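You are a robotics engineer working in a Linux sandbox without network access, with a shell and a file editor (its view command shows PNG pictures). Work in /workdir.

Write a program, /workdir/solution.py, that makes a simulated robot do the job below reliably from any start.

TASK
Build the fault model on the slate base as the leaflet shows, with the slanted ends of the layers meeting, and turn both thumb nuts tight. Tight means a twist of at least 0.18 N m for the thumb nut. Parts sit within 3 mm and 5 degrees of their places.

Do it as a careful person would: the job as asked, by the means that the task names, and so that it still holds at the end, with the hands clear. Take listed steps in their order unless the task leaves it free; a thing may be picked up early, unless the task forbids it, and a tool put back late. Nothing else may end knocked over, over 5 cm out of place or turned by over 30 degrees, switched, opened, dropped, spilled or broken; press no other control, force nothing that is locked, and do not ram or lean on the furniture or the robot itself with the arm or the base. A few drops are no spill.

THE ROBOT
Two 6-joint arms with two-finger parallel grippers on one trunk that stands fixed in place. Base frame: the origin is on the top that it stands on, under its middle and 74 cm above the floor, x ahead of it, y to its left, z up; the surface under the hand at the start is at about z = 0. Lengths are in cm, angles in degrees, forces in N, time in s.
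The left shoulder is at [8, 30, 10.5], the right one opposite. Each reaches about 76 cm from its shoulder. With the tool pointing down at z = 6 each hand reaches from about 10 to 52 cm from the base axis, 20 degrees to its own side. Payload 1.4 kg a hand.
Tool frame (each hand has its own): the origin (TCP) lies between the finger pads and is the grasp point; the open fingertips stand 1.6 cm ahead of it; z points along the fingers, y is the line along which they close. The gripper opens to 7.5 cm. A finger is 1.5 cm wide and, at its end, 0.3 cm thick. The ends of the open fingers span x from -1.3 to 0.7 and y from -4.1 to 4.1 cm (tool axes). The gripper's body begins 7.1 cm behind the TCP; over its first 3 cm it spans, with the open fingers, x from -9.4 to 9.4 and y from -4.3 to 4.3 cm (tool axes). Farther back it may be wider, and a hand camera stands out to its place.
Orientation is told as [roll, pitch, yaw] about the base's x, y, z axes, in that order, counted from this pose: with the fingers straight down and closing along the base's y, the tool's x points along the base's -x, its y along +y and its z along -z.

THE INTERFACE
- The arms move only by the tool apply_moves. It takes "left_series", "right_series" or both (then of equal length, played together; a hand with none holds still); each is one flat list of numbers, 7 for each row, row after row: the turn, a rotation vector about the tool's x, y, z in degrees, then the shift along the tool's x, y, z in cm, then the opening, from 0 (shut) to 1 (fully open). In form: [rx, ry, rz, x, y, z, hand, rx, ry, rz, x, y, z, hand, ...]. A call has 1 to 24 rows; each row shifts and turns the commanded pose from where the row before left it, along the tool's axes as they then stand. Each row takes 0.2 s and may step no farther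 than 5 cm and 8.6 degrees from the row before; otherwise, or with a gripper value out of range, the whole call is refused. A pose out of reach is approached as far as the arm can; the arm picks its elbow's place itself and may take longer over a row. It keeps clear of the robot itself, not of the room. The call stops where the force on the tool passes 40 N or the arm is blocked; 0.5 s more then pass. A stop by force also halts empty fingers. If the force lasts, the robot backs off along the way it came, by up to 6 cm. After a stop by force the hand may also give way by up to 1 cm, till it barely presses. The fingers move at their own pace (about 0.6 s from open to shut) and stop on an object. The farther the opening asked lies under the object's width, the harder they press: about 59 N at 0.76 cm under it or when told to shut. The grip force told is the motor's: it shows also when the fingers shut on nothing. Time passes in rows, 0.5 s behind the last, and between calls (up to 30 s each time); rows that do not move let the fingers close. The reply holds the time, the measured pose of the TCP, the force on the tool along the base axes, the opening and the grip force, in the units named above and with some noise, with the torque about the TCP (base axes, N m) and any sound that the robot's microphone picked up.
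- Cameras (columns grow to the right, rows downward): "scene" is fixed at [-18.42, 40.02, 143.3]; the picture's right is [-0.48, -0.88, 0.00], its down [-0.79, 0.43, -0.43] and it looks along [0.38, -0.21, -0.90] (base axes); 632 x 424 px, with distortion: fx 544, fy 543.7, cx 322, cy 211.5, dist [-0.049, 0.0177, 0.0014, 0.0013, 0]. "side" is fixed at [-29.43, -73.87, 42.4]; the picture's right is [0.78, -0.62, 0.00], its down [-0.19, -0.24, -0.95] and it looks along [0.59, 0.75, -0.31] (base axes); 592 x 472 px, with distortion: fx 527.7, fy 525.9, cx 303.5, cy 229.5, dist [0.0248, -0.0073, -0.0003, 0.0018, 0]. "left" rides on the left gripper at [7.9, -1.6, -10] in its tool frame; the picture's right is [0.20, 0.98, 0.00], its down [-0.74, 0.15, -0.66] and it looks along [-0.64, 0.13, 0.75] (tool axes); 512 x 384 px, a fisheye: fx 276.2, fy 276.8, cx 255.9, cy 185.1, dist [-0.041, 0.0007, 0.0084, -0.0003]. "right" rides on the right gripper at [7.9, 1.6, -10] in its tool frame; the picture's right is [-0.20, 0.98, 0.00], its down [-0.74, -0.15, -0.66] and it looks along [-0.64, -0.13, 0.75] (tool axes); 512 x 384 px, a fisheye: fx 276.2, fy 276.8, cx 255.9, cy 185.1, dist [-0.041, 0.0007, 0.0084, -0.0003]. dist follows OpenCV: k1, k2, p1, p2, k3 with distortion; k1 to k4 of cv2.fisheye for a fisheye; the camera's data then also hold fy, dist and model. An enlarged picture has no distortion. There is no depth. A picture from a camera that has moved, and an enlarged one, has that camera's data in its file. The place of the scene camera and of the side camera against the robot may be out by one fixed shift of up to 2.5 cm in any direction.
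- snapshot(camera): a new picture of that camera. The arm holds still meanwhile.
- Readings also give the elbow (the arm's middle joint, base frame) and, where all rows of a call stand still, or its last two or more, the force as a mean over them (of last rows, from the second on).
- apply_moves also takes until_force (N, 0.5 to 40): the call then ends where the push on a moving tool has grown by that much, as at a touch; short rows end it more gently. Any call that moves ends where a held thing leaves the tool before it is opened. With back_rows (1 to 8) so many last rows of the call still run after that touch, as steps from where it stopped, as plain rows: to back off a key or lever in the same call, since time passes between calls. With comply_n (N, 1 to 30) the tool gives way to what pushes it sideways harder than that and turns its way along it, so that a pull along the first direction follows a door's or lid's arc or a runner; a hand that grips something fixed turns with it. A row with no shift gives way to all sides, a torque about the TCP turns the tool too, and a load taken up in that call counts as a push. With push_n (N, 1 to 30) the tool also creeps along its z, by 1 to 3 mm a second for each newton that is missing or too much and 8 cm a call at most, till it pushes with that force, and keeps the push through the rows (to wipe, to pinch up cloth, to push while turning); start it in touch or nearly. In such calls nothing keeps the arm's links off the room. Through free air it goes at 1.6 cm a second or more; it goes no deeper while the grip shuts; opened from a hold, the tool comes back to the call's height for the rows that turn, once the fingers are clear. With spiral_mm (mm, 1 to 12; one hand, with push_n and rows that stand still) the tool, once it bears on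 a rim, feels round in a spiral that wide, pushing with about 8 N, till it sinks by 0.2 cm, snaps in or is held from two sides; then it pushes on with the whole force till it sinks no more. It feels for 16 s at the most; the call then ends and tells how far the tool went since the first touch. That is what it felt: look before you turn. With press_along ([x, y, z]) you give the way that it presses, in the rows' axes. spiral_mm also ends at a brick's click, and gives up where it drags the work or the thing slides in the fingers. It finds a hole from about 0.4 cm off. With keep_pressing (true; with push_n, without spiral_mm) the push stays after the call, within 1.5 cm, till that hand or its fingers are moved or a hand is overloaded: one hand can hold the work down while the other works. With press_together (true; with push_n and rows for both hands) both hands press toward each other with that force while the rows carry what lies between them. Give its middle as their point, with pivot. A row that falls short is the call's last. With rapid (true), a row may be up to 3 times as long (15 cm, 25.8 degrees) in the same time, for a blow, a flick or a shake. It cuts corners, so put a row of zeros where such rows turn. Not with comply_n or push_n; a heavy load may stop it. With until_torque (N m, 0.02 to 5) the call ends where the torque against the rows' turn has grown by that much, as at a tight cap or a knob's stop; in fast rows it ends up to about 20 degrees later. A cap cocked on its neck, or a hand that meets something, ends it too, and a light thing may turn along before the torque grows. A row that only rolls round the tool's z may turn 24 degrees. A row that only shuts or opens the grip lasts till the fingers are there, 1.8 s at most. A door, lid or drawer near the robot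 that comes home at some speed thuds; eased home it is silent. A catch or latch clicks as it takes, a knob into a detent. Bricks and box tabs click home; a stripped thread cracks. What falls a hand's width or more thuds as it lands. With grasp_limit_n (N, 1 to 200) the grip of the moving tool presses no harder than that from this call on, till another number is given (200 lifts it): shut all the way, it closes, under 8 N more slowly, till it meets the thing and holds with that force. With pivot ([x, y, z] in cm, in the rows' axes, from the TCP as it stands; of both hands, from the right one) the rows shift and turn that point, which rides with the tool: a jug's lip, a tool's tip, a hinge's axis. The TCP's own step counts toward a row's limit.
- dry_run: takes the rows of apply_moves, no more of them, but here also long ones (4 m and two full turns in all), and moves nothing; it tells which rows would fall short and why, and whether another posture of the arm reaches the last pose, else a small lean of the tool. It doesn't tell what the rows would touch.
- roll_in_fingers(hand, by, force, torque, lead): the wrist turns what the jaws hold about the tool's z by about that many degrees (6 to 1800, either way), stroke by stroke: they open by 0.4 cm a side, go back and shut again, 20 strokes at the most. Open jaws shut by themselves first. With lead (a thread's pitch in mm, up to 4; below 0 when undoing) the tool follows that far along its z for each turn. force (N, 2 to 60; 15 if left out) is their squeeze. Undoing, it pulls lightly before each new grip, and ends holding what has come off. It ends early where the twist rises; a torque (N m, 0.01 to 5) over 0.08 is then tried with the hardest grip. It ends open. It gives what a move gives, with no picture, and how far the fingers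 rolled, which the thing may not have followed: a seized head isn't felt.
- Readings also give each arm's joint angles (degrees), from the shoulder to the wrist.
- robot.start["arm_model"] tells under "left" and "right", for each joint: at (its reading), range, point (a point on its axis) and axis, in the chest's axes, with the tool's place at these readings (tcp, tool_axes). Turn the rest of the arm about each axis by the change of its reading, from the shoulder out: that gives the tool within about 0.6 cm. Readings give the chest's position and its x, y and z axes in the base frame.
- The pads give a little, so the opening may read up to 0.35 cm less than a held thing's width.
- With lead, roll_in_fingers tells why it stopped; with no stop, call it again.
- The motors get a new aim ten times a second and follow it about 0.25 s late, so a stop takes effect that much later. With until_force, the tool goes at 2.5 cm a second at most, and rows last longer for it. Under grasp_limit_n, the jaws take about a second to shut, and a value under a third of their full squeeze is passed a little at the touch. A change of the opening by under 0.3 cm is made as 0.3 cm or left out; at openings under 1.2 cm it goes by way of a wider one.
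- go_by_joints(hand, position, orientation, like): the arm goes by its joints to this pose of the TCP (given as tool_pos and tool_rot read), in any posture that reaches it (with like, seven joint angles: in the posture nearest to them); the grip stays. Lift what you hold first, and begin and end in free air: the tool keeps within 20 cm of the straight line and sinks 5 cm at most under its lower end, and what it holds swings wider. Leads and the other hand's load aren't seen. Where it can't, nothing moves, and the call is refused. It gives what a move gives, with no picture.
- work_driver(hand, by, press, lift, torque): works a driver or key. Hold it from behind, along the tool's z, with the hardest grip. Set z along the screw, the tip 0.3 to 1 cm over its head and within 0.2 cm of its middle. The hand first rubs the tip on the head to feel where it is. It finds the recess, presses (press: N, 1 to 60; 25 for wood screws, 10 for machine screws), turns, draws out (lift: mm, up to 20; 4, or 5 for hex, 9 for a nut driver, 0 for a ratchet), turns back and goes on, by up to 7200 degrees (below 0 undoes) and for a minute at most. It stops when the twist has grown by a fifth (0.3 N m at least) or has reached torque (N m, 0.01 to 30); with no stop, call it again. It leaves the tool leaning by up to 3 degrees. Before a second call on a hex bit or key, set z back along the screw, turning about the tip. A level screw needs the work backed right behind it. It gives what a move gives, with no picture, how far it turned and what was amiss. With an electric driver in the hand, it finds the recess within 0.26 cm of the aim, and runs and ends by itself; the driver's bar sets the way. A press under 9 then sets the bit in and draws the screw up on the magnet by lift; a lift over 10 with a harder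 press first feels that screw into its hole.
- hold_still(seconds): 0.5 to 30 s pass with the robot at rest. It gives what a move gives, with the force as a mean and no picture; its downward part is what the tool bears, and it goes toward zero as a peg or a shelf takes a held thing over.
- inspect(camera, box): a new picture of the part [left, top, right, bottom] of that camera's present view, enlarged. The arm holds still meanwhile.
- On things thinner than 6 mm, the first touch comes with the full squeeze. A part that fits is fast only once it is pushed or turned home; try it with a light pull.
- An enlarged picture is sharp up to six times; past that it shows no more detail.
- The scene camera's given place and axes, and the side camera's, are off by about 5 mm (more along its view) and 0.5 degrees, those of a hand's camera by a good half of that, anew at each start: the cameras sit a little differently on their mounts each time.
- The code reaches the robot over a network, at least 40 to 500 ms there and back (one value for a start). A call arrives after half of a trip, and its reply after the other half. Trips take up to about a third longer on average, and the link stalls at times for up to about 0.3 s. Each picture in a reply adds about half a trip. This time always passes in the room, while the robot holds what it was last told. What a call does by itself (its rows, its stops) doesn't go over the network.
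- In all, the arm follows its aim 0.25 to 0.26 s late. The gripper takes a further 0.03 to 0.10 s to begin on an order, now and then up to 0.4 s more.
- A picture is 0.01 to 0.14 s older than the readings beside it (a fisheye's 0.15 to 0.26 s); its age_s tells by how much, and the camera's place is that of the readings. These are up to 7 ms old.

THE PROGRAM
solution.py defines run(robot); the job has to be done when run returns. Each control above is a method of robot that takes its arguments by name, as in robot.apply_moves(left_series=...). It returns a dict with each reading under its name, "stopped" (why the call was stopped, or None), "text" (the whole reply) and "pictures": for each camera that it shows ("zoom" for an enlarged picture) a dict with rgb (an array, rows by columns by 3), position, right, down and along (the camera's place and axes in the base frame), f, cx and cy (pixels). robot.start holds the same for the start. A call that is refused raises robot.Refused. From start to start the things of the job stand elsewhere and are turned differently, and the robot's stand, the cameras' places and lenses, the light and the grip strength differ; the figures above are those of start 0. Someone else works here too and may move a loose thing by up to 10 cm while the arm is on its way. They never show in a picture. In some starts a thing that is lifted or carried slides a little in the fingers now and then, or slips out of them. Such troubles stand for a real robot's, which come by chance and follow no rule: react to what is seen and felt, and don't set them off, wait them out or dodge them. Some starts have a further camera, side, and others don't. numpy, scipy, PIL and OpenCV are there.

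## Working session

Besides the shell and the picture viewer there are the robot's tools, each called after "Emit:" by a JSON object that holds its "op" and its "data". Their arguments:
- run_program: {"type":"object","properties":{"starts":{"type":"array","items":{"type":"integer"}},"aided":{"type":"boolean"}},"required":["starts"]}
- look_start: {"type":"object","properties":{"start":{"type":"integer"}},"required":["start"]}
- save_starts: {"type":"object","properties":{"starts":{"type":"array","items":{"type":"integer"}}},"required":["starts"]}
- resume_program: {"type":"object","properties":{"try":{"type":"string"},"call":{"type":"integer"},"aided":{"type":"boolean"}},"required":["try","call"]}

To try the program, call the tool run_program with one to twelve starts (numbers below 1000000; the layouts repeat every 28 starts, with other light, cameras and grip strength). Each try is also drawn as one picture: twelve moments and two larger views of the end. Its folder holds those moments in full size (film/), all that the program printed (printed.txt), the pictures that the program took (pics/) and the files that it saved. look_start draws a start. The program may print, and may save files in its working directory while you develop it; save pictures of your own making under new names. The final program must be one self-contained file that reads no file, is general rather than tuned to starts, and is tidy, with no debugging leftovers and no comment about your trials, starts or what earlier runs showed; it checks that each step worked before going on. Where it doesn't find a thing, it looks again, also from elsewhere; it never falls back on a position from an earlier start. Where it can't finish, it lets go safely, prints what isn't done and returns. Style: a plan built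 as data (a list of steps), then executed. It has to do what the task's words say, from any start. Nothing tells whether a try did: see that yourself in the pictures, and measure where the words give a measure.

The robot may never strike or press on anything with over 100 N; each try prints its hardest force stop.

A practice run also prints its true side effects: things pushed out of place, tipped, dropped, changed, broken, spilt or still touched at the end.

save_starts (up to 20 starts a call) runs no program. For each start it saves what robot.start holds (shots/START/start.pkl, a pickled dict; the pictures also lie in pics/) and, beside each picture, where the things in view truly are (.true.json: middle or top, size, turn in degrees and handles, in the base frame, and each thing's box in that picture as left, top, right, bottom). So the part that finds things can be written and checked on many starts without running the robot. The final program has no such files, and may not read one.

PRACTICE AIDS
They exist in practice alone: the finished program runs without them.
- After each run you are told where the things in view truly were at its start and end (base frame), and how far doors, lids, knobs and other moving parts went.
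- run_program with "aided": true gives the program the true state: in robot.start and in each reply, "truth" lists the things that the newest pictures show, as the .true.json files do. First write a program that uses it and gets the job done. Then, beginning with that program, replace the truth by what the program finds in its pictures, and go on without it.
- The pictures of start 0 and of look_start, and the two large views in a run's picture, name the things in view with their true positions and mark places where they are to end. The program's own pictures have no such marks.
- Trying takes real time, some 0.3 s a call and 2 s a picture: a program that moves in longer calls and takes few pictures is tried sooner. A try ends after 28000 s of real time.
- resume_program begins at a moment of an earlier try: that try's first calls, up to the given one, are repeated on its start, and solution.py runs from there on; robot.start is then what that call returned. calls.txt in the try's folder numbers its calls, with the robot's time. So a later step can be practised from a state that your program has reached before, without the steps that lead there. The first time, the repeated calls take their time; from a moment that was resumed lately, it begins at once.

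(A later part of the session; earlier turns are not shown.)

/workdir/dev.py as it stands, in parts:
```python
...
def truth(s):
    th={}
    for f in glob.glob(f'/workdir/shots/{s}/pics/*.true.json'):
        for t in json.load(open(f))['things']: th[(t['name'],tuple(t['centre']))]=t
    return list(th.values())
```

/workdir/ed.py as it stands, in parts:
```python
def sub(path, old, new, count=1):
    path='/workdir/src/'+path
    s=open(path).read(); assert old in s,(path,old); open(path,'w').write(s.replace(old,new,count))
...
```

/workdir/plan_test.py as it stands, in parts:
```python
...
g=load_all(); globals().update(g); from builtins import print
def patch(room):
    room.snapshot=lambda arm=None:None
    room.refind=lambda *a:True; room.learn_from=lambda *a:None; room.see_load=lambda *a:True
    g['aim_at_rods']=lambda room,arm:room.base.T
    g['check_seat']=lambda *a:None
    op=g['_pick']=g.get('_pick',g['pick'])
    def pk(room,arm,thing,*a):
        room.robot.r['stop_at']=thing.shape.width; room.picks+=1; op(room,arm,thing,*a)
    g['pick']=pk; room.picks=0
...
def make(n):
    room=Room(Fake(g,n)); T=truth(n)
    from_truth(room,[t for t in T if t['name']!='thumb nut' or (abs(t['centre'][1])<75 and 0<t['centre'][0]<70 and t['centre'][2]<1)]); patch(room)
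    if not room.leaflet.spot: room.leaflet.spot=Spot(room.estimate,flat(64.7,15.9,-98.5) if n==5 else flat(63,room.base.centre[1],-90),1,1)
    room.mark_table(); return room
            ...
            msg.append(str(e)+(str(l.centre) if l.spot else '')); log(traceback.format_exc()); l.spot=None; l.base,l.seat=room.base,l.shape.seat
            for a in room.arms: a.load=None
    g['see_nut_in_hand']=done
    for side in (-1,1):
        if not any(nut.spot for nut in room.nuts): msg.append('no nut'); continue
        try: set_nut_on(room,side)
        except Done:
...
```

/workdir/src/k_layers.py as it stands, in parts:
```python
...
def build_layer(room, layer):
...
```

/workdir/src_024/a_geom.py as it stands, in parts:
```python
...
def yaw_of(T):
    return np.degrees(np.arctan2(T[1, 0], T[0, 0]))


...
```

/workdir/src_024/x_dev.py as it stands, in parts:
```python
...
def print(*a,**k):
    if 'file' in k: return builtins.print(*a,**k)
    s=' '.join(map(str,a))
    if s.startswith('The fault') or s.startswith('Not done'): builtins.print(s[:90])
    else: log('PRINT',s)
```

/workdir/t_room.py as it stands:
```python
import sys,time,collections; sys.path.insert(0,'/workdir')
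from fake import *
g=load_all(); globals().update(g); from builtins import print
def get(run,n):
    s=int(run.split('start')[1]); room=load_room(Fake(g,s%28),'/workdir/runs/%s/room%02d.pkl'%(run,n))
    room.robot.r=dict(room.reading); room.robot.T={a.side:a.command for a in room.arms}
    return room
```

```bash
cd /workdir/src && cat k_layers.py l_nuts.py m_plan.py x_dev.py
```

```text
# ---------------------------------------------------------------- putting a layer on its rods

HOVER = INNER_TOP + 1.5
LET_GO = WIDTH + 1.6


def on_rods(arm, seat, grasp, height, most=14.0):
    """The tool's pose that holds a layer's underside at a height, right over a seat."""
    at = shift(z=height - seat[2, 3]) @ seat
    return arm.eased(at @ grasp, at[:3, 3], most)


def release_height(room, arm, layer, grasp):
    """How low a layer can be brought before the hand would touch a rod or the other block."""
    below = [thing for thing in room.layers if thing.base and thing.shape.side == layer.shape.side]
    obstacles = [entry for entry in room.bodies([layer] + below) if entry[0] is not room.base.shape.solid]
    for height in np.arange(layer.shape.floor + 0.1, INNER_TOP - 2, 0.4):
        T = on_rods(arm, room.base.T @ layer.shape.seat, grasp, height, 4)
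        if T is not None and arm.leeways([T], hand_balls(LET_GO), obstacles).min() > 0.25:
            return height
    return None


def builder(room, layer):
    """The arm on the side of a layer's square end, with the grasps that let it go on the rods, best first."""
    shape, seat, found = layer.shape, room.base.T @ layer.shape.seat, []
    arm = room.arms[int(seat[1, 0] < 0)]
    for lean, along in itertools.product((30, 25, 35, 20, 40), (0.0, 1.0, 2.0, 3.0)):
        grasp = grasp_pose(along, shape.top / 5, lean)
        hover, entry = on_rods(arm, seat, grasp, HOVER), on_rods(arm, seat, grasp, INNER_TOP)
        low = None if hover is None or entry is None else release_height(room, arm, layer, grasp)
        if low is not None:
            tilt = tilt_of(entry @ inv(grasp))
            cost = (low - shape.floor) + 0.6 * tilt + abs(lean - 30) / 10 + 0.2 * abs(along - shape.middle[0])
            found.append((cost, grasp))
    if not found:
        raise Trouble("no hand can bring the %s onto its rods" % layer.name)
    found.sort(key=lambda entry: entry[0])
    return arm, [grasp for cost, grasp in found if cost < found[0][0] + 1.2]


def see_base(room, view):
    """The base's pose as a hand's camera has it."""
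    fit = room.fit(view, room.base, room.base.spot)
    if fit.count < 30 or fit.score < room.base.shape.clear:
        room.base.spot = None
        raise Trouble("the base is not where it was")
    room.estimate.record(view.eye, room.base.spot, fit)
    room.estimate.solve()
    view.T = view.eye.model()[0]
    note_base(room, view.T @ fit.T)  # dev
    return view.T @ fit.T


def aim_at_rods(room, arm):
    """Measure the load and the base in one picture; gives the base's pose as this arm now has it."""
    view = room.snapshot(arm)
    base = see_base(room, view)
    if not room.see_load(view, IN_FINGERS):
        raise Trouble("the %s lies badly in the fingers" % arm.load.name)
    return base


def come_over(arm, at):
    """Bring the load close over a rod's tip; at gives the tool's pose for a depth below the tip."""
    for height, across in ((0.8, 0.12), (0.35, 0.06)):
        arm.line(at(-height))
        arm.settle(at(-height), across, 0.18)


def feel_in(arm, at, depth, needed):
    """Lower the load onto a rod, in widening circles under a light push if it bears on the tip; whether it went on."""
    def sunk():
        log("   feel", depth, arm.tool[:3, 3] - at(depth)[:3, 3], arm.room.reading[arm.side + "_force"])  # dev
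        return depth - (arm.tool[2, 3] - at(depth)[2, 3]) > needed

    arm.line(at(depth), 0.3)
    if sunk():
        return True
    for radius in (0.2, 0.35, 0.5, 0.65):
        arm.follow([turn(z=360 * t) @ shift(radius + 0.15 * t) @ turn(z=-360 * t) @ at(depth) for t in np.linspace(0, 1, 10)])
        if sunk():
            break
    arm.follow([at(depth)] * 2)
    return sunk()


def thread_on(room, arm):
    layer = arm.load
    arm.travel(on_rods(arm, room.base.T @ layer.shape.seat, arm.grasp, HOVER), 1.5)
    for _ in range(3):
        seat = aim_at_rods(room, arm) @ layer.shape.seat
        note_truth(room, arm, "hover")  # dev

        def at(depth):
            return on_rods(arm, seat, arm.grasp, INNER_TOP - depth)

        come_over(arm, at)
        note_truth(room, arm, "entry")  # dev
        if feel_in(arm, at, 0.8, 0.35) and feel_in(arm, at, 1.8, 1.3):
            break
        arm.line(at(INNER_TOP - HOVER), 1.0)
    else:
        raise Trouble("the %s doesn't go onto its rods" % layer.name)
    note_truth(room, arm, "in")  # dev
    deepest = INNER_TOP - release_height(room, arm, layer, arm.grasp)
    for stretch in np.array_split(np.linspace(1.8, deepest, 2 + int(deepest / 0.7))[1:], 1 + int(deepest / 3.5)):
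        arm.follow([at(depth) for depth in stretch])
        miss = at(stretch[-1])[:3, 3] - arm.tool[:3, 3]
        log("   lag", miss, room.reading[arm.side + "_force"], "left", INNER_TOP - stretch[-1] - layer.shape.floor)  # dev
        if miss[2] < -1.0:
            arm.line(at(stretch[-1] + miss[2] + 0.3))
            break
    note_truth(room, arm, "low")  # dev
    arm.set_jaws(LET_GO)
    arm.load, layer.base, layer.seat = None, room.base, layer.shape.seat
    arm.line(arm.eased(shift(*seat[:3, 0] * 2.5 + 1.5 * UP) @ arm.tool @ shift(z=-2.5)))
    note_truth(room, arm, "released", layer)  # dev


def check_seat(room, arm, layer):
    """Make sure that a layer lies flat on the one below it."""
    shape = layer.shape
    if np.linalg.norm(arm.tool[:3, 3] - layer.centre) > 12:
        park(room.other(arm))
        arm.aperture = FULL_OPENING
        arm.travel(on_rods(arm, layer.T, grasp_pose(2.0, 0.0, 30), HOVER))
    view = room.snapshot(arm)
    seat = see_base(room, view) @ shape.seat
    fit = locate(view, shape, inv(view.T) @ seat, leeway(2, 2, 2, 0.2, 0.2, 0.3), room.blockers(view, layer))
    note_fit(view, layer, fit)  # dev
    miss = offset(seat, view.T @ fit.T)
    log("   seat", miss, round(fit.score, 2), fit.count)  # dev
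    if fit.count < 20 or fit.score < 0.5 or abs(miss[5]) > 0.35 or np.hypot(*miss[:2]) > 4:
        layer.base = None
        raise Trouble("the %s is not in its place" % layer.name)


def build_layer(room, layer):
    glance(room)
    find(room, room.base, layer)
    arm, grasps = builder(room, layer)
    if not layer.base:
        fetch(room, layer, arm, grasps)
        thread_on(room, arm)
    check_seat(room, arm, layer)
# ---------------------------------------------------------------- the thumb nuts

NUT_OPEN = 4.2
NUT_HOVER = 2.5
NUT_STARTS = INNER_TOP - 0.4
PITCH = 0.1
TWIST_AIM, TWIST_ENOUGH = 0.38, 0.27


class Swing:
    """How the nearer arm holds a nut on an inner rod, and how far it can turn it in one stroke."""

    def __init__(self, room, side):
        self.rod = apply(room.base.T, (side * INNER_ROD, 0, 0))
        self.arm = arm = min(room.arms, key=lambda arm: arm.polar(shift(*self.rod))[1])
        self.bearing = arm.polar(shift(*self.rod))[0]
        obstacles = room.fixtures + room.bodies([room.base] + room.layers + room.nuts)

        def free(grasp, heading):
            poses = [self.at(height, heading) @ grasp for height in (MODEL_TOP, INNER_TOP)]
            return (min(map(arm.margin, poses)) > SPARE + 1
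                    and arm.leeways(poses, hand_balls(NUT_OPEN), obstacles).min() > 1.0)

        ways = []
        for lean in (20, 30, 40):
            grasp = grasp_pose(-0.1, 0.3, lean)
            ends = [way * max([0, *itertools.takewhile(lambda angle: free(grasp, way * angle), range(0, 86, 5))])
                    for way in (1, -1)]
            ways.append((ends[0] - ends[1] - 2 * lean, ends, grasp))
        _, (self.first, self.last), self.grasp = max(ways, key=lambda way: way[0])
        if self.first - self.last < 30:
            raise Trouble("no hand can turn a nut on that rod")

    def at(self, height, heading):
        """The pose of a nut on the rod."""
        return flat(*self.rod[:2], self.bearing + 180 + heading, height)

    def arc(self, height, start, end, grasp, step=8.3):
        return [self.at(height, heading) @ grasp for heading in np.linspace(start, end, 1 + math.ceil(abs(end - start) / step))[1:]]


def see_nut_in_hand(room, arm):
    view = room.close_up(arm, (arm.tool @ inv(arm.grasp))[:3, 3] - 0.7 * UP, 3.8)
    if not room.see_load(view, IN_FINGERS):
        raise Trouble("the nut lies badly in the fingers")
    arm.grasp = turn(z=-yaw_of(arm.grasp)) @ arm.grasp
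    return view


def set_nut_on(room, side):
    swing = Swing(room, side)
    arm = swing.arm
    if not any(nut.spot for nut in room.nuts):
        find(room, next(nut for nut in room.nuts if not nut.base))
    nut = min((nut for nut in room.nuts if nut.spot), key=lambda nut: arm.polar(nut.T)[1])
    facing = arm.polar(nut.T)[0] + 180 - yaw_of(nut.T)
    fetch(room, nut, arm, [turn(z=facing + angle) @ swing.grasp for angle in sorted(range(-105, 106, 15), key=abs)])
    arm.grasp = turn(z=-yaw_of(arm.grasp)) @ arm.grasp
    for heading in (0.7 * swing.first, 0.2 * swing.first, 0.5 * swing.first, 0.0):
        def at(depth):
            T = swing.at(INNER_TOP - depth, heading)
            return arm.eased(T @ arm.grasp, T[:3, 3])

        arm.travel(at(-NUT_HOVER), 1.0)
        aim_at_rods(room, arm)
        view, stud = see_nut_in_hand(room, arm), Stud(side)
        fit = room.fit(view, room.base, room.base.spot, leeway(0, 0, 0, 0.15, 0.15, 0), stud)
        if fit.count < 16 or fit.score < stud.clear:
            continue
        swing.rod = view.on_plane(view.pixels(apply(fit.T, stud.middle)), INNER_TOP)[0]
        log("   rod", swing.rod, apply(fit.world, stud.middle), apply(room.base.T, stud.middle), "swing", swing.first, swing.last)  # dev
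        come_over(arm, at)
        if feel_in(arm, at, 0.9, 0.22):
            see_nut_in_hand(room, arm)
            height = (arm.tool @ inv(arm.grasp))[2, 3]
            log("   nut at", height)  # dev
            if height < INNER_TOP - 0.2:
                break
        arm.line(at(-NUT_HOVER), 1.0)
    else:
        raise Trouble("the nut doesn't go onto its rod")
    arm.trim = np.zeros(3)
    arm.follow(swing.arc(NUT_STARTS - 0.4, heading, swing.last, arm.grasp))
    arm.set_jaws(NUT_OPEN)
    arm.load, nut.base, nut.seat = None, room.base, shift(side * INNER_ROD, 0, NUT_STARTS)


def look_at_nut(room, swing, nut):
    """Measure where a nut stands on its rod, and how high."""
    view = room.close_up(swing.arm, nut.centre, 3.0)
    fit = room.fit(view, nut, Guess(swing.at(nut.seat[2, 3], 0)), leeway(0.3, 0.3, 1, 0.3, 0.3, 0.3))
    if fit.count < 30 or fit.score < nut.shape.clear:
        nut.base = None
        raise Trouble("the nut is not on its rod")
    log("   nut seen", fit.world[:3, 3], "thought", swing.rod, nut.seat[2, 3])  # dev
    swing.rod, nut.seat[2, 3] = fit.world[:3, 3], np.clip(fit.world[2, 3], MODEL_TOP, NUT_STARTS)


def stroke(room, swing, height):
    """Grip the nut and turn it once, in short steps when it gets hard; gives the heading reached and the twist."""
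    arm = swing.arm

    def twist():
        return room.reading[arm.side + "_wrist_torque"][2]

    rows = arm.jaw_row(0.0) + arm.rows(swing.arc(height, swing.first, swing.last, swing.grasp))
    stopped = arm.send(rows, until_torque=0.2)
    heading, most = wrap(yaw_of(arm.tool @ inv(swing.grasp)) - swing.bearing - 180), twist()
    if abs(arm.opening - 2 * NUT_RADIUS) > 0.4:
        raise Trouble("the fingers are off the nut")
    while stopped and most < TWIST_AIM and heading > swing.last + 4:
        heading -= 8
        arm.follow([swing.at(height, heading) @ swing.grasp])
        most = max(most, twist())
        log("     step", heading, twist())  # dev
    log("   stroke", room.reading["time_s"], stopped, round(heading), round(height, 2), room.reading[arm.side + "_force"], room.reading[arm.side + "_wrist_torque"], arm.opening, room.reading[arm.side + "_gripper_force"])  # dev
    arm.set_jaws(NUT_OPEN)
    return heading, most


def nut_on(room, side):
    return next((nut for nut in room.nuts if nut.base and nut.seat[0, 3] * side > 0), None)


def turn_tight(room, side):
    swing = Swing(room, side)
    arm, nut = swing.arm, nut_on(room, side)
    if gap(arm.tool, swing.at(nut.seat[2, 3], swing.last) @ swing.grasp)[0] > 1.5:
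        park(room.other(arm))
        arm.aperture = NUT_OPEN
        arm.travel(arm.eased(swing.at(HOVER + 1, 0) @ swing.grasp), 1.5)
        look_at_nut(room, swing, nut)
        arm.line(swing.at(nut.seat[2, 3], 0) @ swing.grasp, 1.0)
    heading = wrap(yaw_of(arm.tool @ inv(swing.grasp)) - swing.bearing - 180)
    trim, twists = np.zeros(3), [0.0]
    while twists[-1] < TWIST_AIM and min(twists[-2:]) < TWIST_ENOUGH:
        if len(twists) > 50:
            raise Trouble("the nut doesn't get tight")
        arm.trim = trim
        arm.follow(swing.arc(nut.seat[2, 3], heading, swing.first, swing.grasp))
        if len(twists) % 5 == 1:
            look_at_nut(room, swing, nut)
        height = nut.seat[2, 3]
        arm.settle(swing.at(height, swing.first) @ swing.grasp, 0.15, 0.15, 3)
        trim, arm.trim = arm.trim, np.zeros(3)
        heading, twist = stroke(room, swing, height - 0.05)
        nut.seat[2, 3] = max(MODEL_TOP, height - PITCH * (swing.first - heading) / 360)
        twists.append(twist)
    look_at_nut(room, swing, nut)
    arm.line(arm.eased(shift(z=2.5) @ arm.tool), 1.0)
    if nut.seat[2, 3] > MODEL_TOP + 0.25:
        raise Trouble("the nut binds before it is down")


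def fasten(room, side):
    glance(room)
    find(room, room.base)
    if not nut_on(room, side):
        set_nut_on(room, side)
    turn_tight(room, side)
# ---------------------------------------------------------------- the job

ATTEMPTS = 8


def draw_back(room, arm):
    """Open a hand that holds nothing, and lift it straight out of the work."""
    thing = arm.load
    if thing and abs(arm.opening - thing.shape.width) > 0.6:
        print("The %s has left the fingers." % thing.name)
        arm.load = None
        if thing in room.layers and room.base.placed:
            miss = offset(room.base.T @ thing.shape.seat, arm.tool @ inv(arm.grasp))
            if np.hypot(*miss[3:5]) < 1.0 and miss[5] + thing.shape.floor < INNER_TOP:
                thing.base, thing.seat = room.base, thing.shape.seat
    if not arm.load and arm.aperture == 0:
        arm.set_jaws(min(FULL_OPENING, arm.opening + 1.5))
    at_rods = not room.base.placed or np.hypot(*(arm.tool[:2, 3] - room.base.centre[:2])) < 17
    rise = (HOVER if at_rods else LIFT) + FINGER_REACH + 0.5 - arm.tool[2, 3]
    if rise > 0.5:
        arm.trim, start = np.zeros(3), arm.tool
        pivot = (start @ inv(arm.grasp) if arm.load else start)[:3, 3]
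        path = [arm.eased(shift(z=z) @ start, pivot + z * UP) for z in np.linspace(0, rise, 2 + int(rise / 1.2))[1:]]
        arm.follow([T for T in path if T is not None])


def recover(room):
    """Get both hands empty and clear of the work, and see anew where things are."""
    room.rest(1.0)
    for arm in room.arms:
        draw_back(room, arm)
    search(room, [room.base])
    for arm in room.arms:
        if arm.load:
            room.see_load(room.snapshot(arm), 9 * IN_FINGERS)
            set_down(room, arm)
            park(arm)


def look_round(room):
    for arm in room.arms:
        draw_back(room, arm)
    find(room, room.base, room.leaflet)


def find_parts(room):
    if room.missing():
        search(room, room.missing())


def stand_clear(room):
    for arm in room.arms:
        park(arm)


def make_plan(room):
    """The steps in the leaflet's order, each as its words, what does it, and with what."""
    return ([("find the base and the leaflet", look_round, ())]
            + [("get to know the %s arm" % arm.side, calibrate, (arm,)) for arm in room.arms]
            + [("read the base's label", read_label, ()), ("find the parts", find_parts, ())]
            + [("put the %s on its rods" % layer.name, build_layer, (layer,)) for layer in room.layers]
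            + [("screw the %s thumb nut tight" % name, fasten, (side,)) for name, side in (("left", -1), ("right", 1))]
            + [("take the hands clear", stand_clear, ())])


def perform(room, words, action, arguments):
    """Carry out a step, beginning anew with empty hands after any trouble; whether it worked."""
    for attempt in range(ATTEMPTS):
        log("==", words, attempt, room.reading["time_s"], "real", round(time.time() - DEV["t0"]))  # dev
        try:
            if attempt:
                recover(room)
            action(room, *arguments)
            return True
        except Exception as trouble:
            print("Trouble with the step to %s: %s" % (words, trouble))
            log("TROUBLE", room.reading["time_s"], trouble if isinstance(trouble, Trouble) else traceback.format_exc())  # dev
            checkpoint(room)  # dev
    return False


def run(robot):
    room = Room(robot)
    plan = make_plan(room)
    for number, step in enumerate(plan):
        if not perform(room, *step):
            perform(room, "let go", recover, ())
            print("Not done: " + "; ".join(words for words, _, _ in plan[number:]) + ".")
            return
        checkpoint(room)  # dev
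    print("The fault model is built and both thumb nuts are tight.")
import pickle, time, traceback
np.set_printoptions(precision=2,suppress=True,linewidth=190)
LOG=open('log.txt','w')
DEV={'n':0,'room':None}
def log(*a): print(*a,file=LOG,flush=True)
def note_move(arm,reply,stopped):
    heard=[l for l in reply['text'].split('\n') if l and ('reach' in l or not l.startswith(('left','right','time_s','chest','truth','stopped')))]
    if stopped or heard: log('   !!',reply['time_s'],arm.side,stopped,heard)
def note_fit(view,thing,fit):
    if not hasattr(view,'fits'): view.fits=[]
    view.fits.append((thing.name,fit))
    if not hasattr(view,'no'):
        DEV['n']+=1; view.no=DEV['n']
    if not fit.count: return
    if not hasattr(view,'canvas'): view.canvas=cv2.resize(view.rgb,None,fx=2,fy=2,interpolation=cv2.INTER_CUBIC)
    px=view.pixels(apply(fit.T,fit.marks[:,:3]))
    for p,s in zip(px,fit.found):
        cv2.circle(view.canvas,tuple(int(round(v*16)) for v in ((p+0.5)*2-0.5)),16,(0,255,0) if s>0.4 else (255,0,0),-1,cv2.LINE_AA,4)
    cv2.putText(view.canvas,'%.2f'%fit.score,tuple(int(v) for v in px.mean(0)*2),0,0.6,(255,255,0),2)
    cv2.imwrite('fit_%03d.jpg'%view.no,view.canvas[...,::-1],[cv2.IMWRITE_JPEG_QUALITY,80])
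    log('      fit',view.no,view.arm.side if view.arm else 'scene',thing.name,round(fit.score,2),fit.count)
def note_grasp(arm,grasp):
    log('   in hand',offset(inv(grasp),inv(arm.grasp)),'opening',arm.opening)
def note_truth(room,arm,tag,thing=None):
    if tag!="released": return
    if 'truth' not in room.robot.start: return
    thing=thing or arm.load
    r=room.robot.snapshot(camera=arm.side)
    W=arm.tool@inv(arm.grasp) if arm.load else thing.T
    B=[t for t in r['truth'] if t['name']=='slate base']
    c=apply(W,thing.shape.middle)
    ts=[t for t in r['truth'] if t['name']==' '.join(thing.name.split()[-2:])]
    if ts and B:
        t=min(ts,key=lambda t:np.linalg.norm(t['centre']-c)); TB=flat(*B[0]['centre'][:2],yaw_of(room.base.T))
        log('   truth',tag,'est',apply(inv(room.base.T),c),round(tilt_of(W),1),'true',apply(inv(TB),t['centre']),t['tilt'],'base',B[0]['centre'],B[0]['yaw'],B[0]['tilt'],'t',room.reading['time_s'])
def from_truth(room,things):
    nuts=list(room.nuts)
    for t in things:
        T=flat(*t['centre'][:2],t['yaw'])
        if t['name']=='slate base': room.base.spot=Spot(room.estimate,T,0.3,1)
        elif t['name']=='leaflet': room.leaflet.spot=Spot(room.estimate,T,0.3,1)
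        elif t['name']=='thumb nut' and nuts: nuts.pop(0).spot=Spot(room.estimate,T,0.3,1)
        elif t['name'].endswith(' layer'):
            l=min([l for l in room.layers if l.shape.colour==t['name'].split()[0]],key=lambda l:abs(SQUARE_END-min(l.shape.ends)-t['size'][0]))
            l.spot=Spot(room.estimate,T@turn(z=180 if l.shape.side<0 else 0)@shift(-l.shape.middle[0]),0.3,1)
def note_base(room,T): log('   base local',offset(room.base.T,T))
def save_room(room,name):
    class P(pickle.Pickler):
        def persistent_id(s,o): return o.__name__ if isinstance(o,type) and globals().get(o.__name__) is o else ('ROBOT' if o is room.robot else None)
    room.reading={k:v for k,v in room.reading.items() if k!='pictures'}
    P(open(name,'wb')).dump(room); log('saved',name,'t',room.reading['time_s'])
def load_room(robot,name):
    class U(pickle.Unpickler):
        def persistent_load(s,k): return robot if k=='ROBOT' else globals()[k]
    room=U(open(name,'rb')).load()
    for t in room.things:
        fresh=Layer(t.shape.side,t.shape.level) if isinstance(t.shape,Layer) else type(t.shape)()
        t.shape.__dict__=fresh.__dict__
    return room
def truth_search(room):
    ts=[t for t in room.robot.snapshot(camera='scene')['truth'] if t['name']!='thumb nut' or (abs(t['centre'][1])<75 and 0<t['centre'][0]<70)]
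    nuts=[n for n in room.nuts if not n.base]
    for t in ts:
        T=flat(*t['centre'][:2],t['yaw'])
        if t['centre'][2]>2: continue
        if t['name']=='thumb nut' and nuts: nuts.pop(0).spot=Spot(room.estimate,T,0.3,1)
        elif t['name'].endswith(' layer'):
            l=min([l for l in room.layers if l.shape.colour==t['name'].split()[0]],key=lambda l:abs(SQUARE_END-min(l.shape.ends)-t['size'][0]))
            T=T@turn(z=180 if l.shape.side<0 else 0)@shift(-l.shape.middle[0])
            if not l.spot or gap(T,l.T)[0]>0.8: l.spot=Spot(room.estimate,T,0.3,1); log('  refound',l.name,t['centre'],t['tilt'])
DEV['t0']=time.time()
def checkpoint(room):
    room.rest(); DEV['cp']=DEV.get('cp',0)+1
    save_room(room,'room%02d.pkl'%DEV['cp'])
import builtins
def print(*a,**k):
    if 'file' in k: return builtins.print(*a,**k)
    s=' '.join(map(str,a))
    if s.startswith('The fault') or s.startswith('Not done'): builtins.print(s[:90])
    else: log('PRINT',s)
```

```bash
cd /workdir/src && sed -n 25,135p g_arm.py; echo ......; sed -n 205,290p g_arm.py; cat ../fake.py; cat ../t_find.py; cat ../summ.sh; cat ../ed.py
```

```text
class Arm:
    """One arm. Its poses are true poses in the table's frame unless they are called commands."""

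    def __init__(self, room, side):
        start = room.robot.start
        self.room, self.side = room, side
        self.kin = Kinematics(start["arm_model"][side], np.array(start["chest position"]))
        self.outward = 1.0 if side == "left" else -1.0
        self.command = tool_pose(start, side)
        self.q, self.play = self.kin.inverse(self.command), 0.0
        self.model = ArmModel(room.estimate, self.kin, self.q)
        self.aperture = FULL_OPENING
        self.trim = np.zeros(3)
        self.load = self.grasp = None
        self.pedestal = PEDESTAL + (*self.kin.foot[:2], 0, 0)
        self.refused = np.zeros((0, 6))

    @property
    def tool(self):
        return self.model.tool(self.q, self.play)

    @property
    def opening(self):
        return self.room.reading[self.side + "_opening"]

    def update(self, swings=()):
        """Take the new reading; the foot's play lies on the side that it last came from."""
        q = self.kin.inverse(tool_pose(self.room.reading, self.side))
        if q is None:
            q = self.kin.joints(self.room.reading[self.side + "_joint angles"])
        far = [swing for swing in (self.q[0], *swings) if abs(swing - q[0]) > 0.8]
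        self.play = np.sign(q[0] - far[-1]) if far else np.clip(self.play + (q[0] - self.q[0]) / 0.13, -1, 1)
        self.q = q

    # What the arm can reach

    def joints(self, T):
        if T is None:
            return None
        q = self.kin.inverse(inv(self.model.stand()) @ T)
        return None if q is None else q - self.model.errors()[0]

    def margin(self, T):
        """Degrees to spare in the joints as they are read, and in the true elbow."""
        read = self.kin.margin(self.joints(T))
        true = self.kin.inverse(T) if read > 0 else None
        return min(read, -1.0 if true is None else true[2] + 74)

    def eased(self, T, pivot=None, most=30.0, spare=SPARE):
        """T, leant outward about a pivot as little as the joints demand; None if that doesn't help."""
        if self.margin(T) >= spare:
            return T
        pivot = T[:3, 3] if pivot is None else pivot
        axis = np.cross(pivot - self.kin.foot, UP)

        def leant(angle):
            return about(pivot, np.r_[axis * angle / np.linalg.norm(axis), 0, 0, 0]) @ T

        low, high = 0.0, next((a for a in np.linspace(0, most, 5)[1:] if self.margin(leant(a)) >= spare), None)
        if high is None:
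            return None
        while high - low > 0.1:
            half = (low + high) / 2
            low, high = (low, half) if self.margin(leant(half)) >= spare else (half, high)
        return leant(high)

    def balls(self):
        links = link_balls(self.kin, self.model.stand() @ self.kin.frames(self.q + self.model.errors()[0]))
        return np.vstack([links, moved(self.tool, hand_balls(self.opening))])

    def cargo(self):
        """Balls in the tool's frame for the hand and what it holds."""
        if self.load is None:
            return hand_balls(self.aperture)
        return np.vstack([hand_balls(self.opening), moved(inv(self.grasp), self.load.shape.balls)])

    def room_at(self, postures, cargo, obstacles, table=True, wary=0.0):
        """How far the arm keeps off everything in each of some postures; the robot counts as larger by wary."""
        frames = self.model.stand() @ self.kin.frames(np.array(postures) + self.model.errors()[0])
        links, hand = link_balls(self.kin, frames), moved(frames[:, 5] @ self.kin.home, cargo)
        upper = links[:, None, 1:4] - (0, 0, 0, 0.7)
        own = np.linalg.norm(hand[:, :, None, :3] - upper[..., :3], axis=3) - hand[:, :, 3:] - upper[..., 3]
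        balls = np.concatenate([links[:, 3:], hand], 1).reshape(-1, 4)
        guarded = np.vstack([self.pedestal, self.room.other(self).pedestal + (0, 0, 0, 1), TRUNK])
        least = np.minimum(clearance(balls, obstacles), clearance(balls, [(Balls(guarded), self.model.stand())]) - wary)
        if table:
            least = np.minimum(least, balls[:, 2] - balls[:, 3])
        untried = self.span(np.array(postures)[:, None], self.refused).min(1, initial=99) - 3
        return np.min([least.reshape(len(frames), -1).min(1), own.min((1, 2)) - wary, untried], 0)

    def leeways(self, poses, cargo, obstacles, table=True):
        return self.room_at([self.joints(T) for T in poses], cargo, obstacles, table)

    # Finding a way

    def polar(self, T):
        """Bearing, radius and height about the arm's foot."""
        x, y = T[:2, 3] - self.kin.foot[:2]
        return math.degrees(math.atan2(y, x)), math.hypot(x, y), T[2, 3]

    def at_polar(self, bearing, radius, height, heading=0.0, lean=0.0, sway=0.0):
        return (flat(*self.kin.foot[:2], bearing) @ flat(radius, 0, heading, height)
                @ turn(y=lean) @ turn(x=sway) @ pose(DOWN))

    def poses(self, postures):
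        return self.model.stand() @ self.kin.forward(np.array(postures) + self.model.errors()[0])

    @staticmethod
    def span(a, b):
        """About how far the hand goes between two postures."""
        return np.linalg.norm((b - a) * (0.7, 0.6, 0.6, 0.4, 0.35, 0.22), axis=-1)
......

    # Moving

    def rows(self, poses):
        """Rows for apply_moves, each with the command and the foot's angle that it leads to."""
        out, last = [], self.command
        for T in poses:
            q = self.model.motor_joints(T)
            if q is None:
                raise Trouble("the %s arm is too short for a move" % self.side)
            q = np.clip(q, self.kin.limits[:, 0] + 0.3, self.kin.limits[:, 1] - 0.3)
            first, aim = last, shift(*self.trim) @ self.kin.forward(q)
            distance, angle = gap(first, aim)
            n = max(1, math.ceil(max(distance / 4.9, angle / 8.5)))
            for k in range(1, n + 1):
                command = blend(first, aim, k / n)
                out.append(([*map(float, offset(last, command)), self.aperture / FULL_OPENING], command, q[0]))
                last = command
        return out

    def send(self, rows, **options):
        """Play rows; returns why they were stopped, or None."""
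        for k in range(0, len(rows), 24):
            series, commands, swings = zip(*rows[k:k + 24])
            self.room.reading = reply = self.room.robot.apply_moves(**{self.side + "_series": sum(series, [])}, **options)
            stopped = reply["stopped"] or (SHORT if SHORT in reply["text"] else None)
            self.command = tool_pose(reply, self.side) if stopped else commands[-1]
            for arm in self.room.arms:
                arm.update(swings if arm is self and not stopped else ())
            note_move(self, reply, stopped)  # dev
            if "meet the robot" in reply["text"]:
                self.refused = np.vstack([self.refused, self.q])
            if stopped:
                self.trim = np.zeros(3)
                return stopped
        return None

    def follow(self, poses, **options):
        stopped = self.send(self.rows(poses), **options)
        if stopped:
            raise Trouble("the %s arm was stopped: %s" % (self.side, stopped))

    def travel(self, goal, margin=2.0):
        """Go to a pose by a free way; where the robot won't follow that, by one that keeps farther off it."""
        self.trim = np.zeros(3)
        for wary in (0.0, 2.5, 5.0):
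            way = self.route(goal, margin, wary)
            postures = np.vstack([np.linspace(a, b, 2 + int(self.span(a, b) / 1.5)) for a, b in zip(way, way[1:])])
            path = resample(self.poses(postures), 3.2 if self.load else 4.2, 7.5)
            stopped = self.send(self.rows(path))
            if stopped != SHORT:
                break
        if stopped:
            raise Trouble("the %s arm was stopped: %s" % (self.side, stopped))

    def line(self, goal, step=2.0):
        if goal is None:
            raise Trouble("the %s arm can't reach a pose" % self.side)
        start = self.tool
        n = math.ceil(max(gap(start, goal)[0] / 1.5, 1))
        self.follow(resample([blend(start, goal, k / n) for k in range(n + 1)], step, 3 * step))

    def settle(self, goal, across=0.06, upward=0.15, tries=5):
        """Trim the command till the tool has truly arrived, in spite of the joints' friction."""
        for _ in range(tries):
            miss = goal[:3, 3] - self.tool[:3, 3]
            if np.hypot(*miss[:2]) < across and abs(miss[2]) < upward:
                break
            if np.linalg.norm(miss) > 1.5:
                raise Trouble("the %s hand is held up" % self.side)
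            self.trim = np.clip(self.trim + 0.8 * miss, -0.7, 0.7)
            self.follow([goal])

    def jaw_row(self, aperture):
        self.aperture = aperture
        return [([0.0] * 6 + [aperture / FULL_OPENING], self.command, self.q[0])]

    def set_jaws(self, aperture, **options):
        return self.send(self.jaw_row(aperture), **options)
"""A kinematic stand-in for the robot, for checking planning offline (no pictures)."""
from dev import *
def load_all():
    os.makedirs('/tmp/w',exist_ok=True); os.chdir('/tmp/w')
    return load_src(*[os.path.basename(f) for f in sorted(glob.glob('/workdir/src/[a-w]_*.py'))],'x_dev.py')
class Fake:
    def __init__(s,g,n):
        s.g=g; s.start=pickle.load(open(f'/workdir/shots/{n}/start.pkl','rb')); s.r=dict(s.start); s.rows=0
        s.T={k:g['tool_pose'](s.start,k) for k in('left','right')}
    def apply_moves(s,**kw):
        g=s.g
        for side in s.T:
            if side+'_series' in kw:
                for row in np.reshape(kw[side+'_series'],(-1,7)):
                    assert np.linalg.norm(row[:3])<=8.6 and np.linalg.norm(row[3:6])<=5
                    s.T[side]=s.T[side]@g['nudge'](row[:6]); s.rows+=1
                s.r=dict(s.r); s.r[side+'_tool_pos']=s.T[side][:3,3]; s.r[side+'_opening']=max(row[6]*7.5,s.r.get('stop_at',0))
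                s.r[side+'_tool_rot']=g['Rotation'].from_matrix(s.T[side][:3,:3]@g['DOWN']).as_euler('xyz',degrees=True)
        s.r['text']=''; return s.r
    def hold_still(s,**kw): return s.r
import sys,time; sys.path.insert(0,'/workdir')
from fake import *
g=load_all(); globals().update(g); from builtins import print
S=[int(a) for a in sys.argv[1:]] or [28, 31, 32, 33, 37, 41, 49, 52, 34, 35, 38, 40]
class R:
    def __init__(s,D): s.start=D['start']; s.D=D; s.n=0
    def inspect(s,camera,box):
        s.n+=1
        v=View(s.scene); c=v.rays([((box[0]+box[2])/2,(box[1]+box[3])/2)])[0]@v.T[:3,:3].T
        best=max(s.D['views'][0]['zooms'],key=lambda e:View(e[1]).rays([(316,210)])[0]@View(e[1]).T[:3,:3].T@c)[1]
        vz=View(best); px=vz.project(v.T[:3,3]+100*c)
        ok=abs(px[0]-316)<150 and abs(px[1]-210)<80 and s.scene is s.D['views'][0]['scene']
        return {'pictures':{'zoom':best if ok else s.scene}}
for s in S:
    D=pickle.load(open(f'/workdir/runs/019_start{s}/data.pkl','rb')); robot=R(D); room=Room(robot); log('=====',s); t0=time.time()
    for k,V in enumerate(D['views']):
        room.reading=V['reading']; [a.update() for a in room.arms]; robot.scene=V['scene']
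        Survey(room,room.view(V['scene'])).run()
        if k==0: m0=[t.name for t in room.missing()]
        if not room.missing(): break
    ref=Room(robot); T=truth(s%28); from_truth(ref,[t for t in T if t['name']!='thumb nut' or (abs(t['centre'][1])<75 and 0<t['centre'][0]<70 and t['centre'][2]<1)])
    errs=[]
    for a,b in zip(room.things,ref.things):
        if a.placed and b.placed:
            if a in room.nuts: errs.append((a.name,min(np.linalg.norm(a.centre-n.centre) for n in ref.nuts if n.placed),0))
            else: errs.append((a.name,np.linalg.norm(a.centre-b.centre),abs(wrap(2*(yaw_of(a.T)-yaw_of(b.T)))/2 if a is room.base else wrap(yaw_of(a.T)-yaw_of(b.T)))))
    print(s,'t %.1f zooms %d'%(time.time()-t0,robot.n),m0,[t.name for t in room.missing()],'median %.1f'%np.median([e[1] for e in errs]),[(n,round(d,1),round(a)) for n,d,a in errs if d>3 or a>3 or n=='leaflet'],flush=True)
for d in runs/$1_*; do echo "$d $(grep '==' $d/log.txt | tail -1)"; grep -E "TROUBLE|Error" $d/log.txt | sed 's/; the commanded pose is now the measured one//; s/TROUBLE/  T/' | cut -c1-130 | head -${2:-9}; done
def sub(path, old, new, count=1):
    path='/workdir/src/'+path
    s=open(path).read(); assert old in s,(path,old); open(path,'w').write(s.replace(old,new,count))
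def between(path, a, b, new):
    path='/workdir/src/'+path
    s=open(path).read(); i=s.index(a); j=s.index(b,i) if b else len(s); open(path,'w').write(s[:i]+new+s[j:])
```

```bash
cd /workdir && python3 - <<'Q'
from ed import *
s=open('plan_test.py').read()
s=s.replace("room.picks+=1; op(room,arm,thing,*a)","room.picks+=1; return op(room,arm,thing,*a)")
s=s.replace("    g['check_seat']=lambda *a:None\n","    g['check_seat']=lambda *a:None; g['glance']=lambda *a:None\n")
open('plan_test.py','w').write(s)
sub('x_dev.py',"    return room\ndef truth_search","    for a in room.arms:\n        a.pedestal=PEDESTAL+(*a.kin.foot[:2],0,0)\n        if not hasattr(a,'refused'): a.refused=np.zeros((0,6))\n    return room\ndef truth_search")
Q
(timeout 500 python3 t_find.py 33 38 > /tmp/tf.txt 2>&1 &) ; timeout 560 python3 plan_test.py 0 1 2 3 4 5 6 7 8 9 10 11; cat /tmp/tf.txt
```

```text
0 22 44.6 2055 []
1 23 38.2 2113 []
2 23 49.2 2179 []
3 21 41.9 2152 []
4 22 37.2 2154 []
5 25 49.6 2505 []
6 21 40.2 2172 []
7 23 30.5 2257 []
8 23 47.2 2250 []
9 25 42.9 2122 []
10 21 41.2 2118 []
11 22 38.6 2234 []
33 t 13.5 zooms 16 [] [] median 1.2 []
38 t 12.7 zooms 16 [] [] median 1.4 [('leaflet', np.float64(2.4), 1)]
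```

```bash
cd /workdir && (timeout 560 python3 plan_test.py 12 13 14 15 16 17 18 19 > /tmp/p1.txt 2>&1 &) ; timeout 560 python3 plan_test.py 20 21 22 23 24 25 26 27; sleep 20; cat /tmp/p1.txt
```

```text
20 22 45.2 2239 []
21 23 39.9 2132 []
22 23 36.9 2123 []
23 22 31.5 2158 []
24 20 26.7 1797 []
25 21 72.3 2144 []
26 17 47.1 1714 ['the left red layer is out of reach[ 15.2 -31.3   0.8]', 'NUT the thumb nut is out of reach']
27 22 61.6 2244 []
12 20 41.7 2051 []
13 22 42.4 2274 []
14 24 38.5 2273 []
15 21 35.4 2030 []
16 22 57.1 2171 []
17 25 61.4 2361 []
18 23 45.9 2308 []
19 20 35.6 2130 []
```

```bash
cd /workdir && cat > t_fail.py <<'Q'
exec(open('/workdir/t_room.py').read())
def patch(room):
    room.snapshot=lambda arm=None:None
    room.refind=lambda *a:True; room.learn_from=lambda *a:None; room.see_load=lambda *a:True
    g['aim_at_rods']=lambda room,arm:room.base.T
    g['check_seat']=lambda *a:None; g['glance']=lambda *a:None
    op=g['_pick']=g.get('_pick',g['pick'])
    def pk(room,arm,thing,*a):
        room.robot.r['stop_at']=thing.shape.width; room.picks+=1; return op(room,arm,thing,*a)
    g['pick']=pk; room.picks=0
g['log']=lambda *a: print(*a) if str(a[0]).strip().startswith(('bring','shove')) else None
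for run,n,name in (('024_start92',15,'right cream layer'),('024_start94',13,'right red layer'),('024_start90',21,'right green layer')):
    room=get(run,n); patch(room); l=[l for l in room.layers if l.name==name][0]; t0=time.time()
    print(run,l.spot and l.centre,l.spot and yaw_of(l.T))
    try: build_layer(room,l); print('ok',room.picks,time.time()-t0)
    except Exception as e: print('fail',repr(e))
Q
timeout 500 python3 t_fail.py
```

```text
024_start92 [20.1  30.22  1.  ] -161.87144176020078
  shove right cream layer left 4 -90 -20 1 4.0
  bring right cream layer left final 4.0 8.0 [18.86 34.02  1.  ] -162 -> [24.01 26.76] -87
ok 2 9.061188697814941
024_start94 [ 20.21 -32.24   0.8 ] 45.86584094757014
  bring right red layer right final 4.0 8.0 [ 20.21 -32.24   0.8 ] 46 -> [ 33.37 -41.17] -114
ok 2 5.893324613571167
024_start90 [47.41 20.44  0.65] -89.66424233009639
  bring right green layer left final 4.0 8.0 [47.41 20.44  0.65] -90 -> [21.01 13.9 ] -90
ok 2 8.509059429168701
```

```bash
cd /workdir && cat > /tmp/t26.py <<'Q'
import sys; sys.path.insert(0,'/workdir')
from plan_test import *
room=make(26)
for t in truth(26): print(t['name'],t['centre'],t['yaw'],t['size'])
print([a.kin.foot for a in room.arms])
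Q
python3 /tmp/t26.py; ls shots/26/pics
```

```text
slate base [34.1, -6.2, 6.7] -96.0 [27.0, 12.0, 13.4]
pink layer [46.2, -3.9, 1.2] 70.0 [12.8, 4.6, 2.4]
red layer [15.2, -31.3, 0.8] -100.0 [11.7, 4.6, 1.6]
black layer [31.6, 43.1, 0.7] 45.0 [10.9, 4.6, 1.3]
blue layer [23.6, -26.7, 0.8] -96.0 [10.3, 4.6, 1.6]
cream layer [24.4, 30.8, 1.0] -63.0 [9.6, 4.6, 2.0]
green layer [46.8, -49.2, 0.7] -108.0 [8.6, 4.6, 1.3]
red layer [33.2, -33.3, 0.8] -78.0 [8.8, 4.6, 1.6]
black layer [51.9, 30.7, 0.7] -84.0 [9.4, 4.6, 1.3]
blue layer [14.0, -48.0, 0.8] -64.0 [10.1, 4.6, 1.6]
cream layer [17.1, 11.2, 1.0] -111.0 [11.1, 4.6, 2.0]
yellow layer [42.5, -28.8, 1.2] 78.0 [12.2, 4.6, 2.4]
green layer [52.2, 19.0, 0.7] -4.0 [12.8, 4.6, 1.3]
thumb nut [20.0, -0.5, 0.7] 9.0 [2.6, 2.6, 1.4]
thumb nut [12.2, -19.5, 0.7] -87.0 [2.6, 2.6, 1.4]
leaflet [60.9, -9.0, 13.3] -96.0 [42.0, 19.3, 26.5]
[array([ 6.  , 30.01,  6.42]), array([  6.  , -29.99,   6.42])]
000_left.json
000_left.png
000_left.true.json
000_right.json
000_right.png
000_right.true.json
000_scene.json
000_scene.png
000_scene.true.json
000_side.json
000_side.png
000_side.true.json
```

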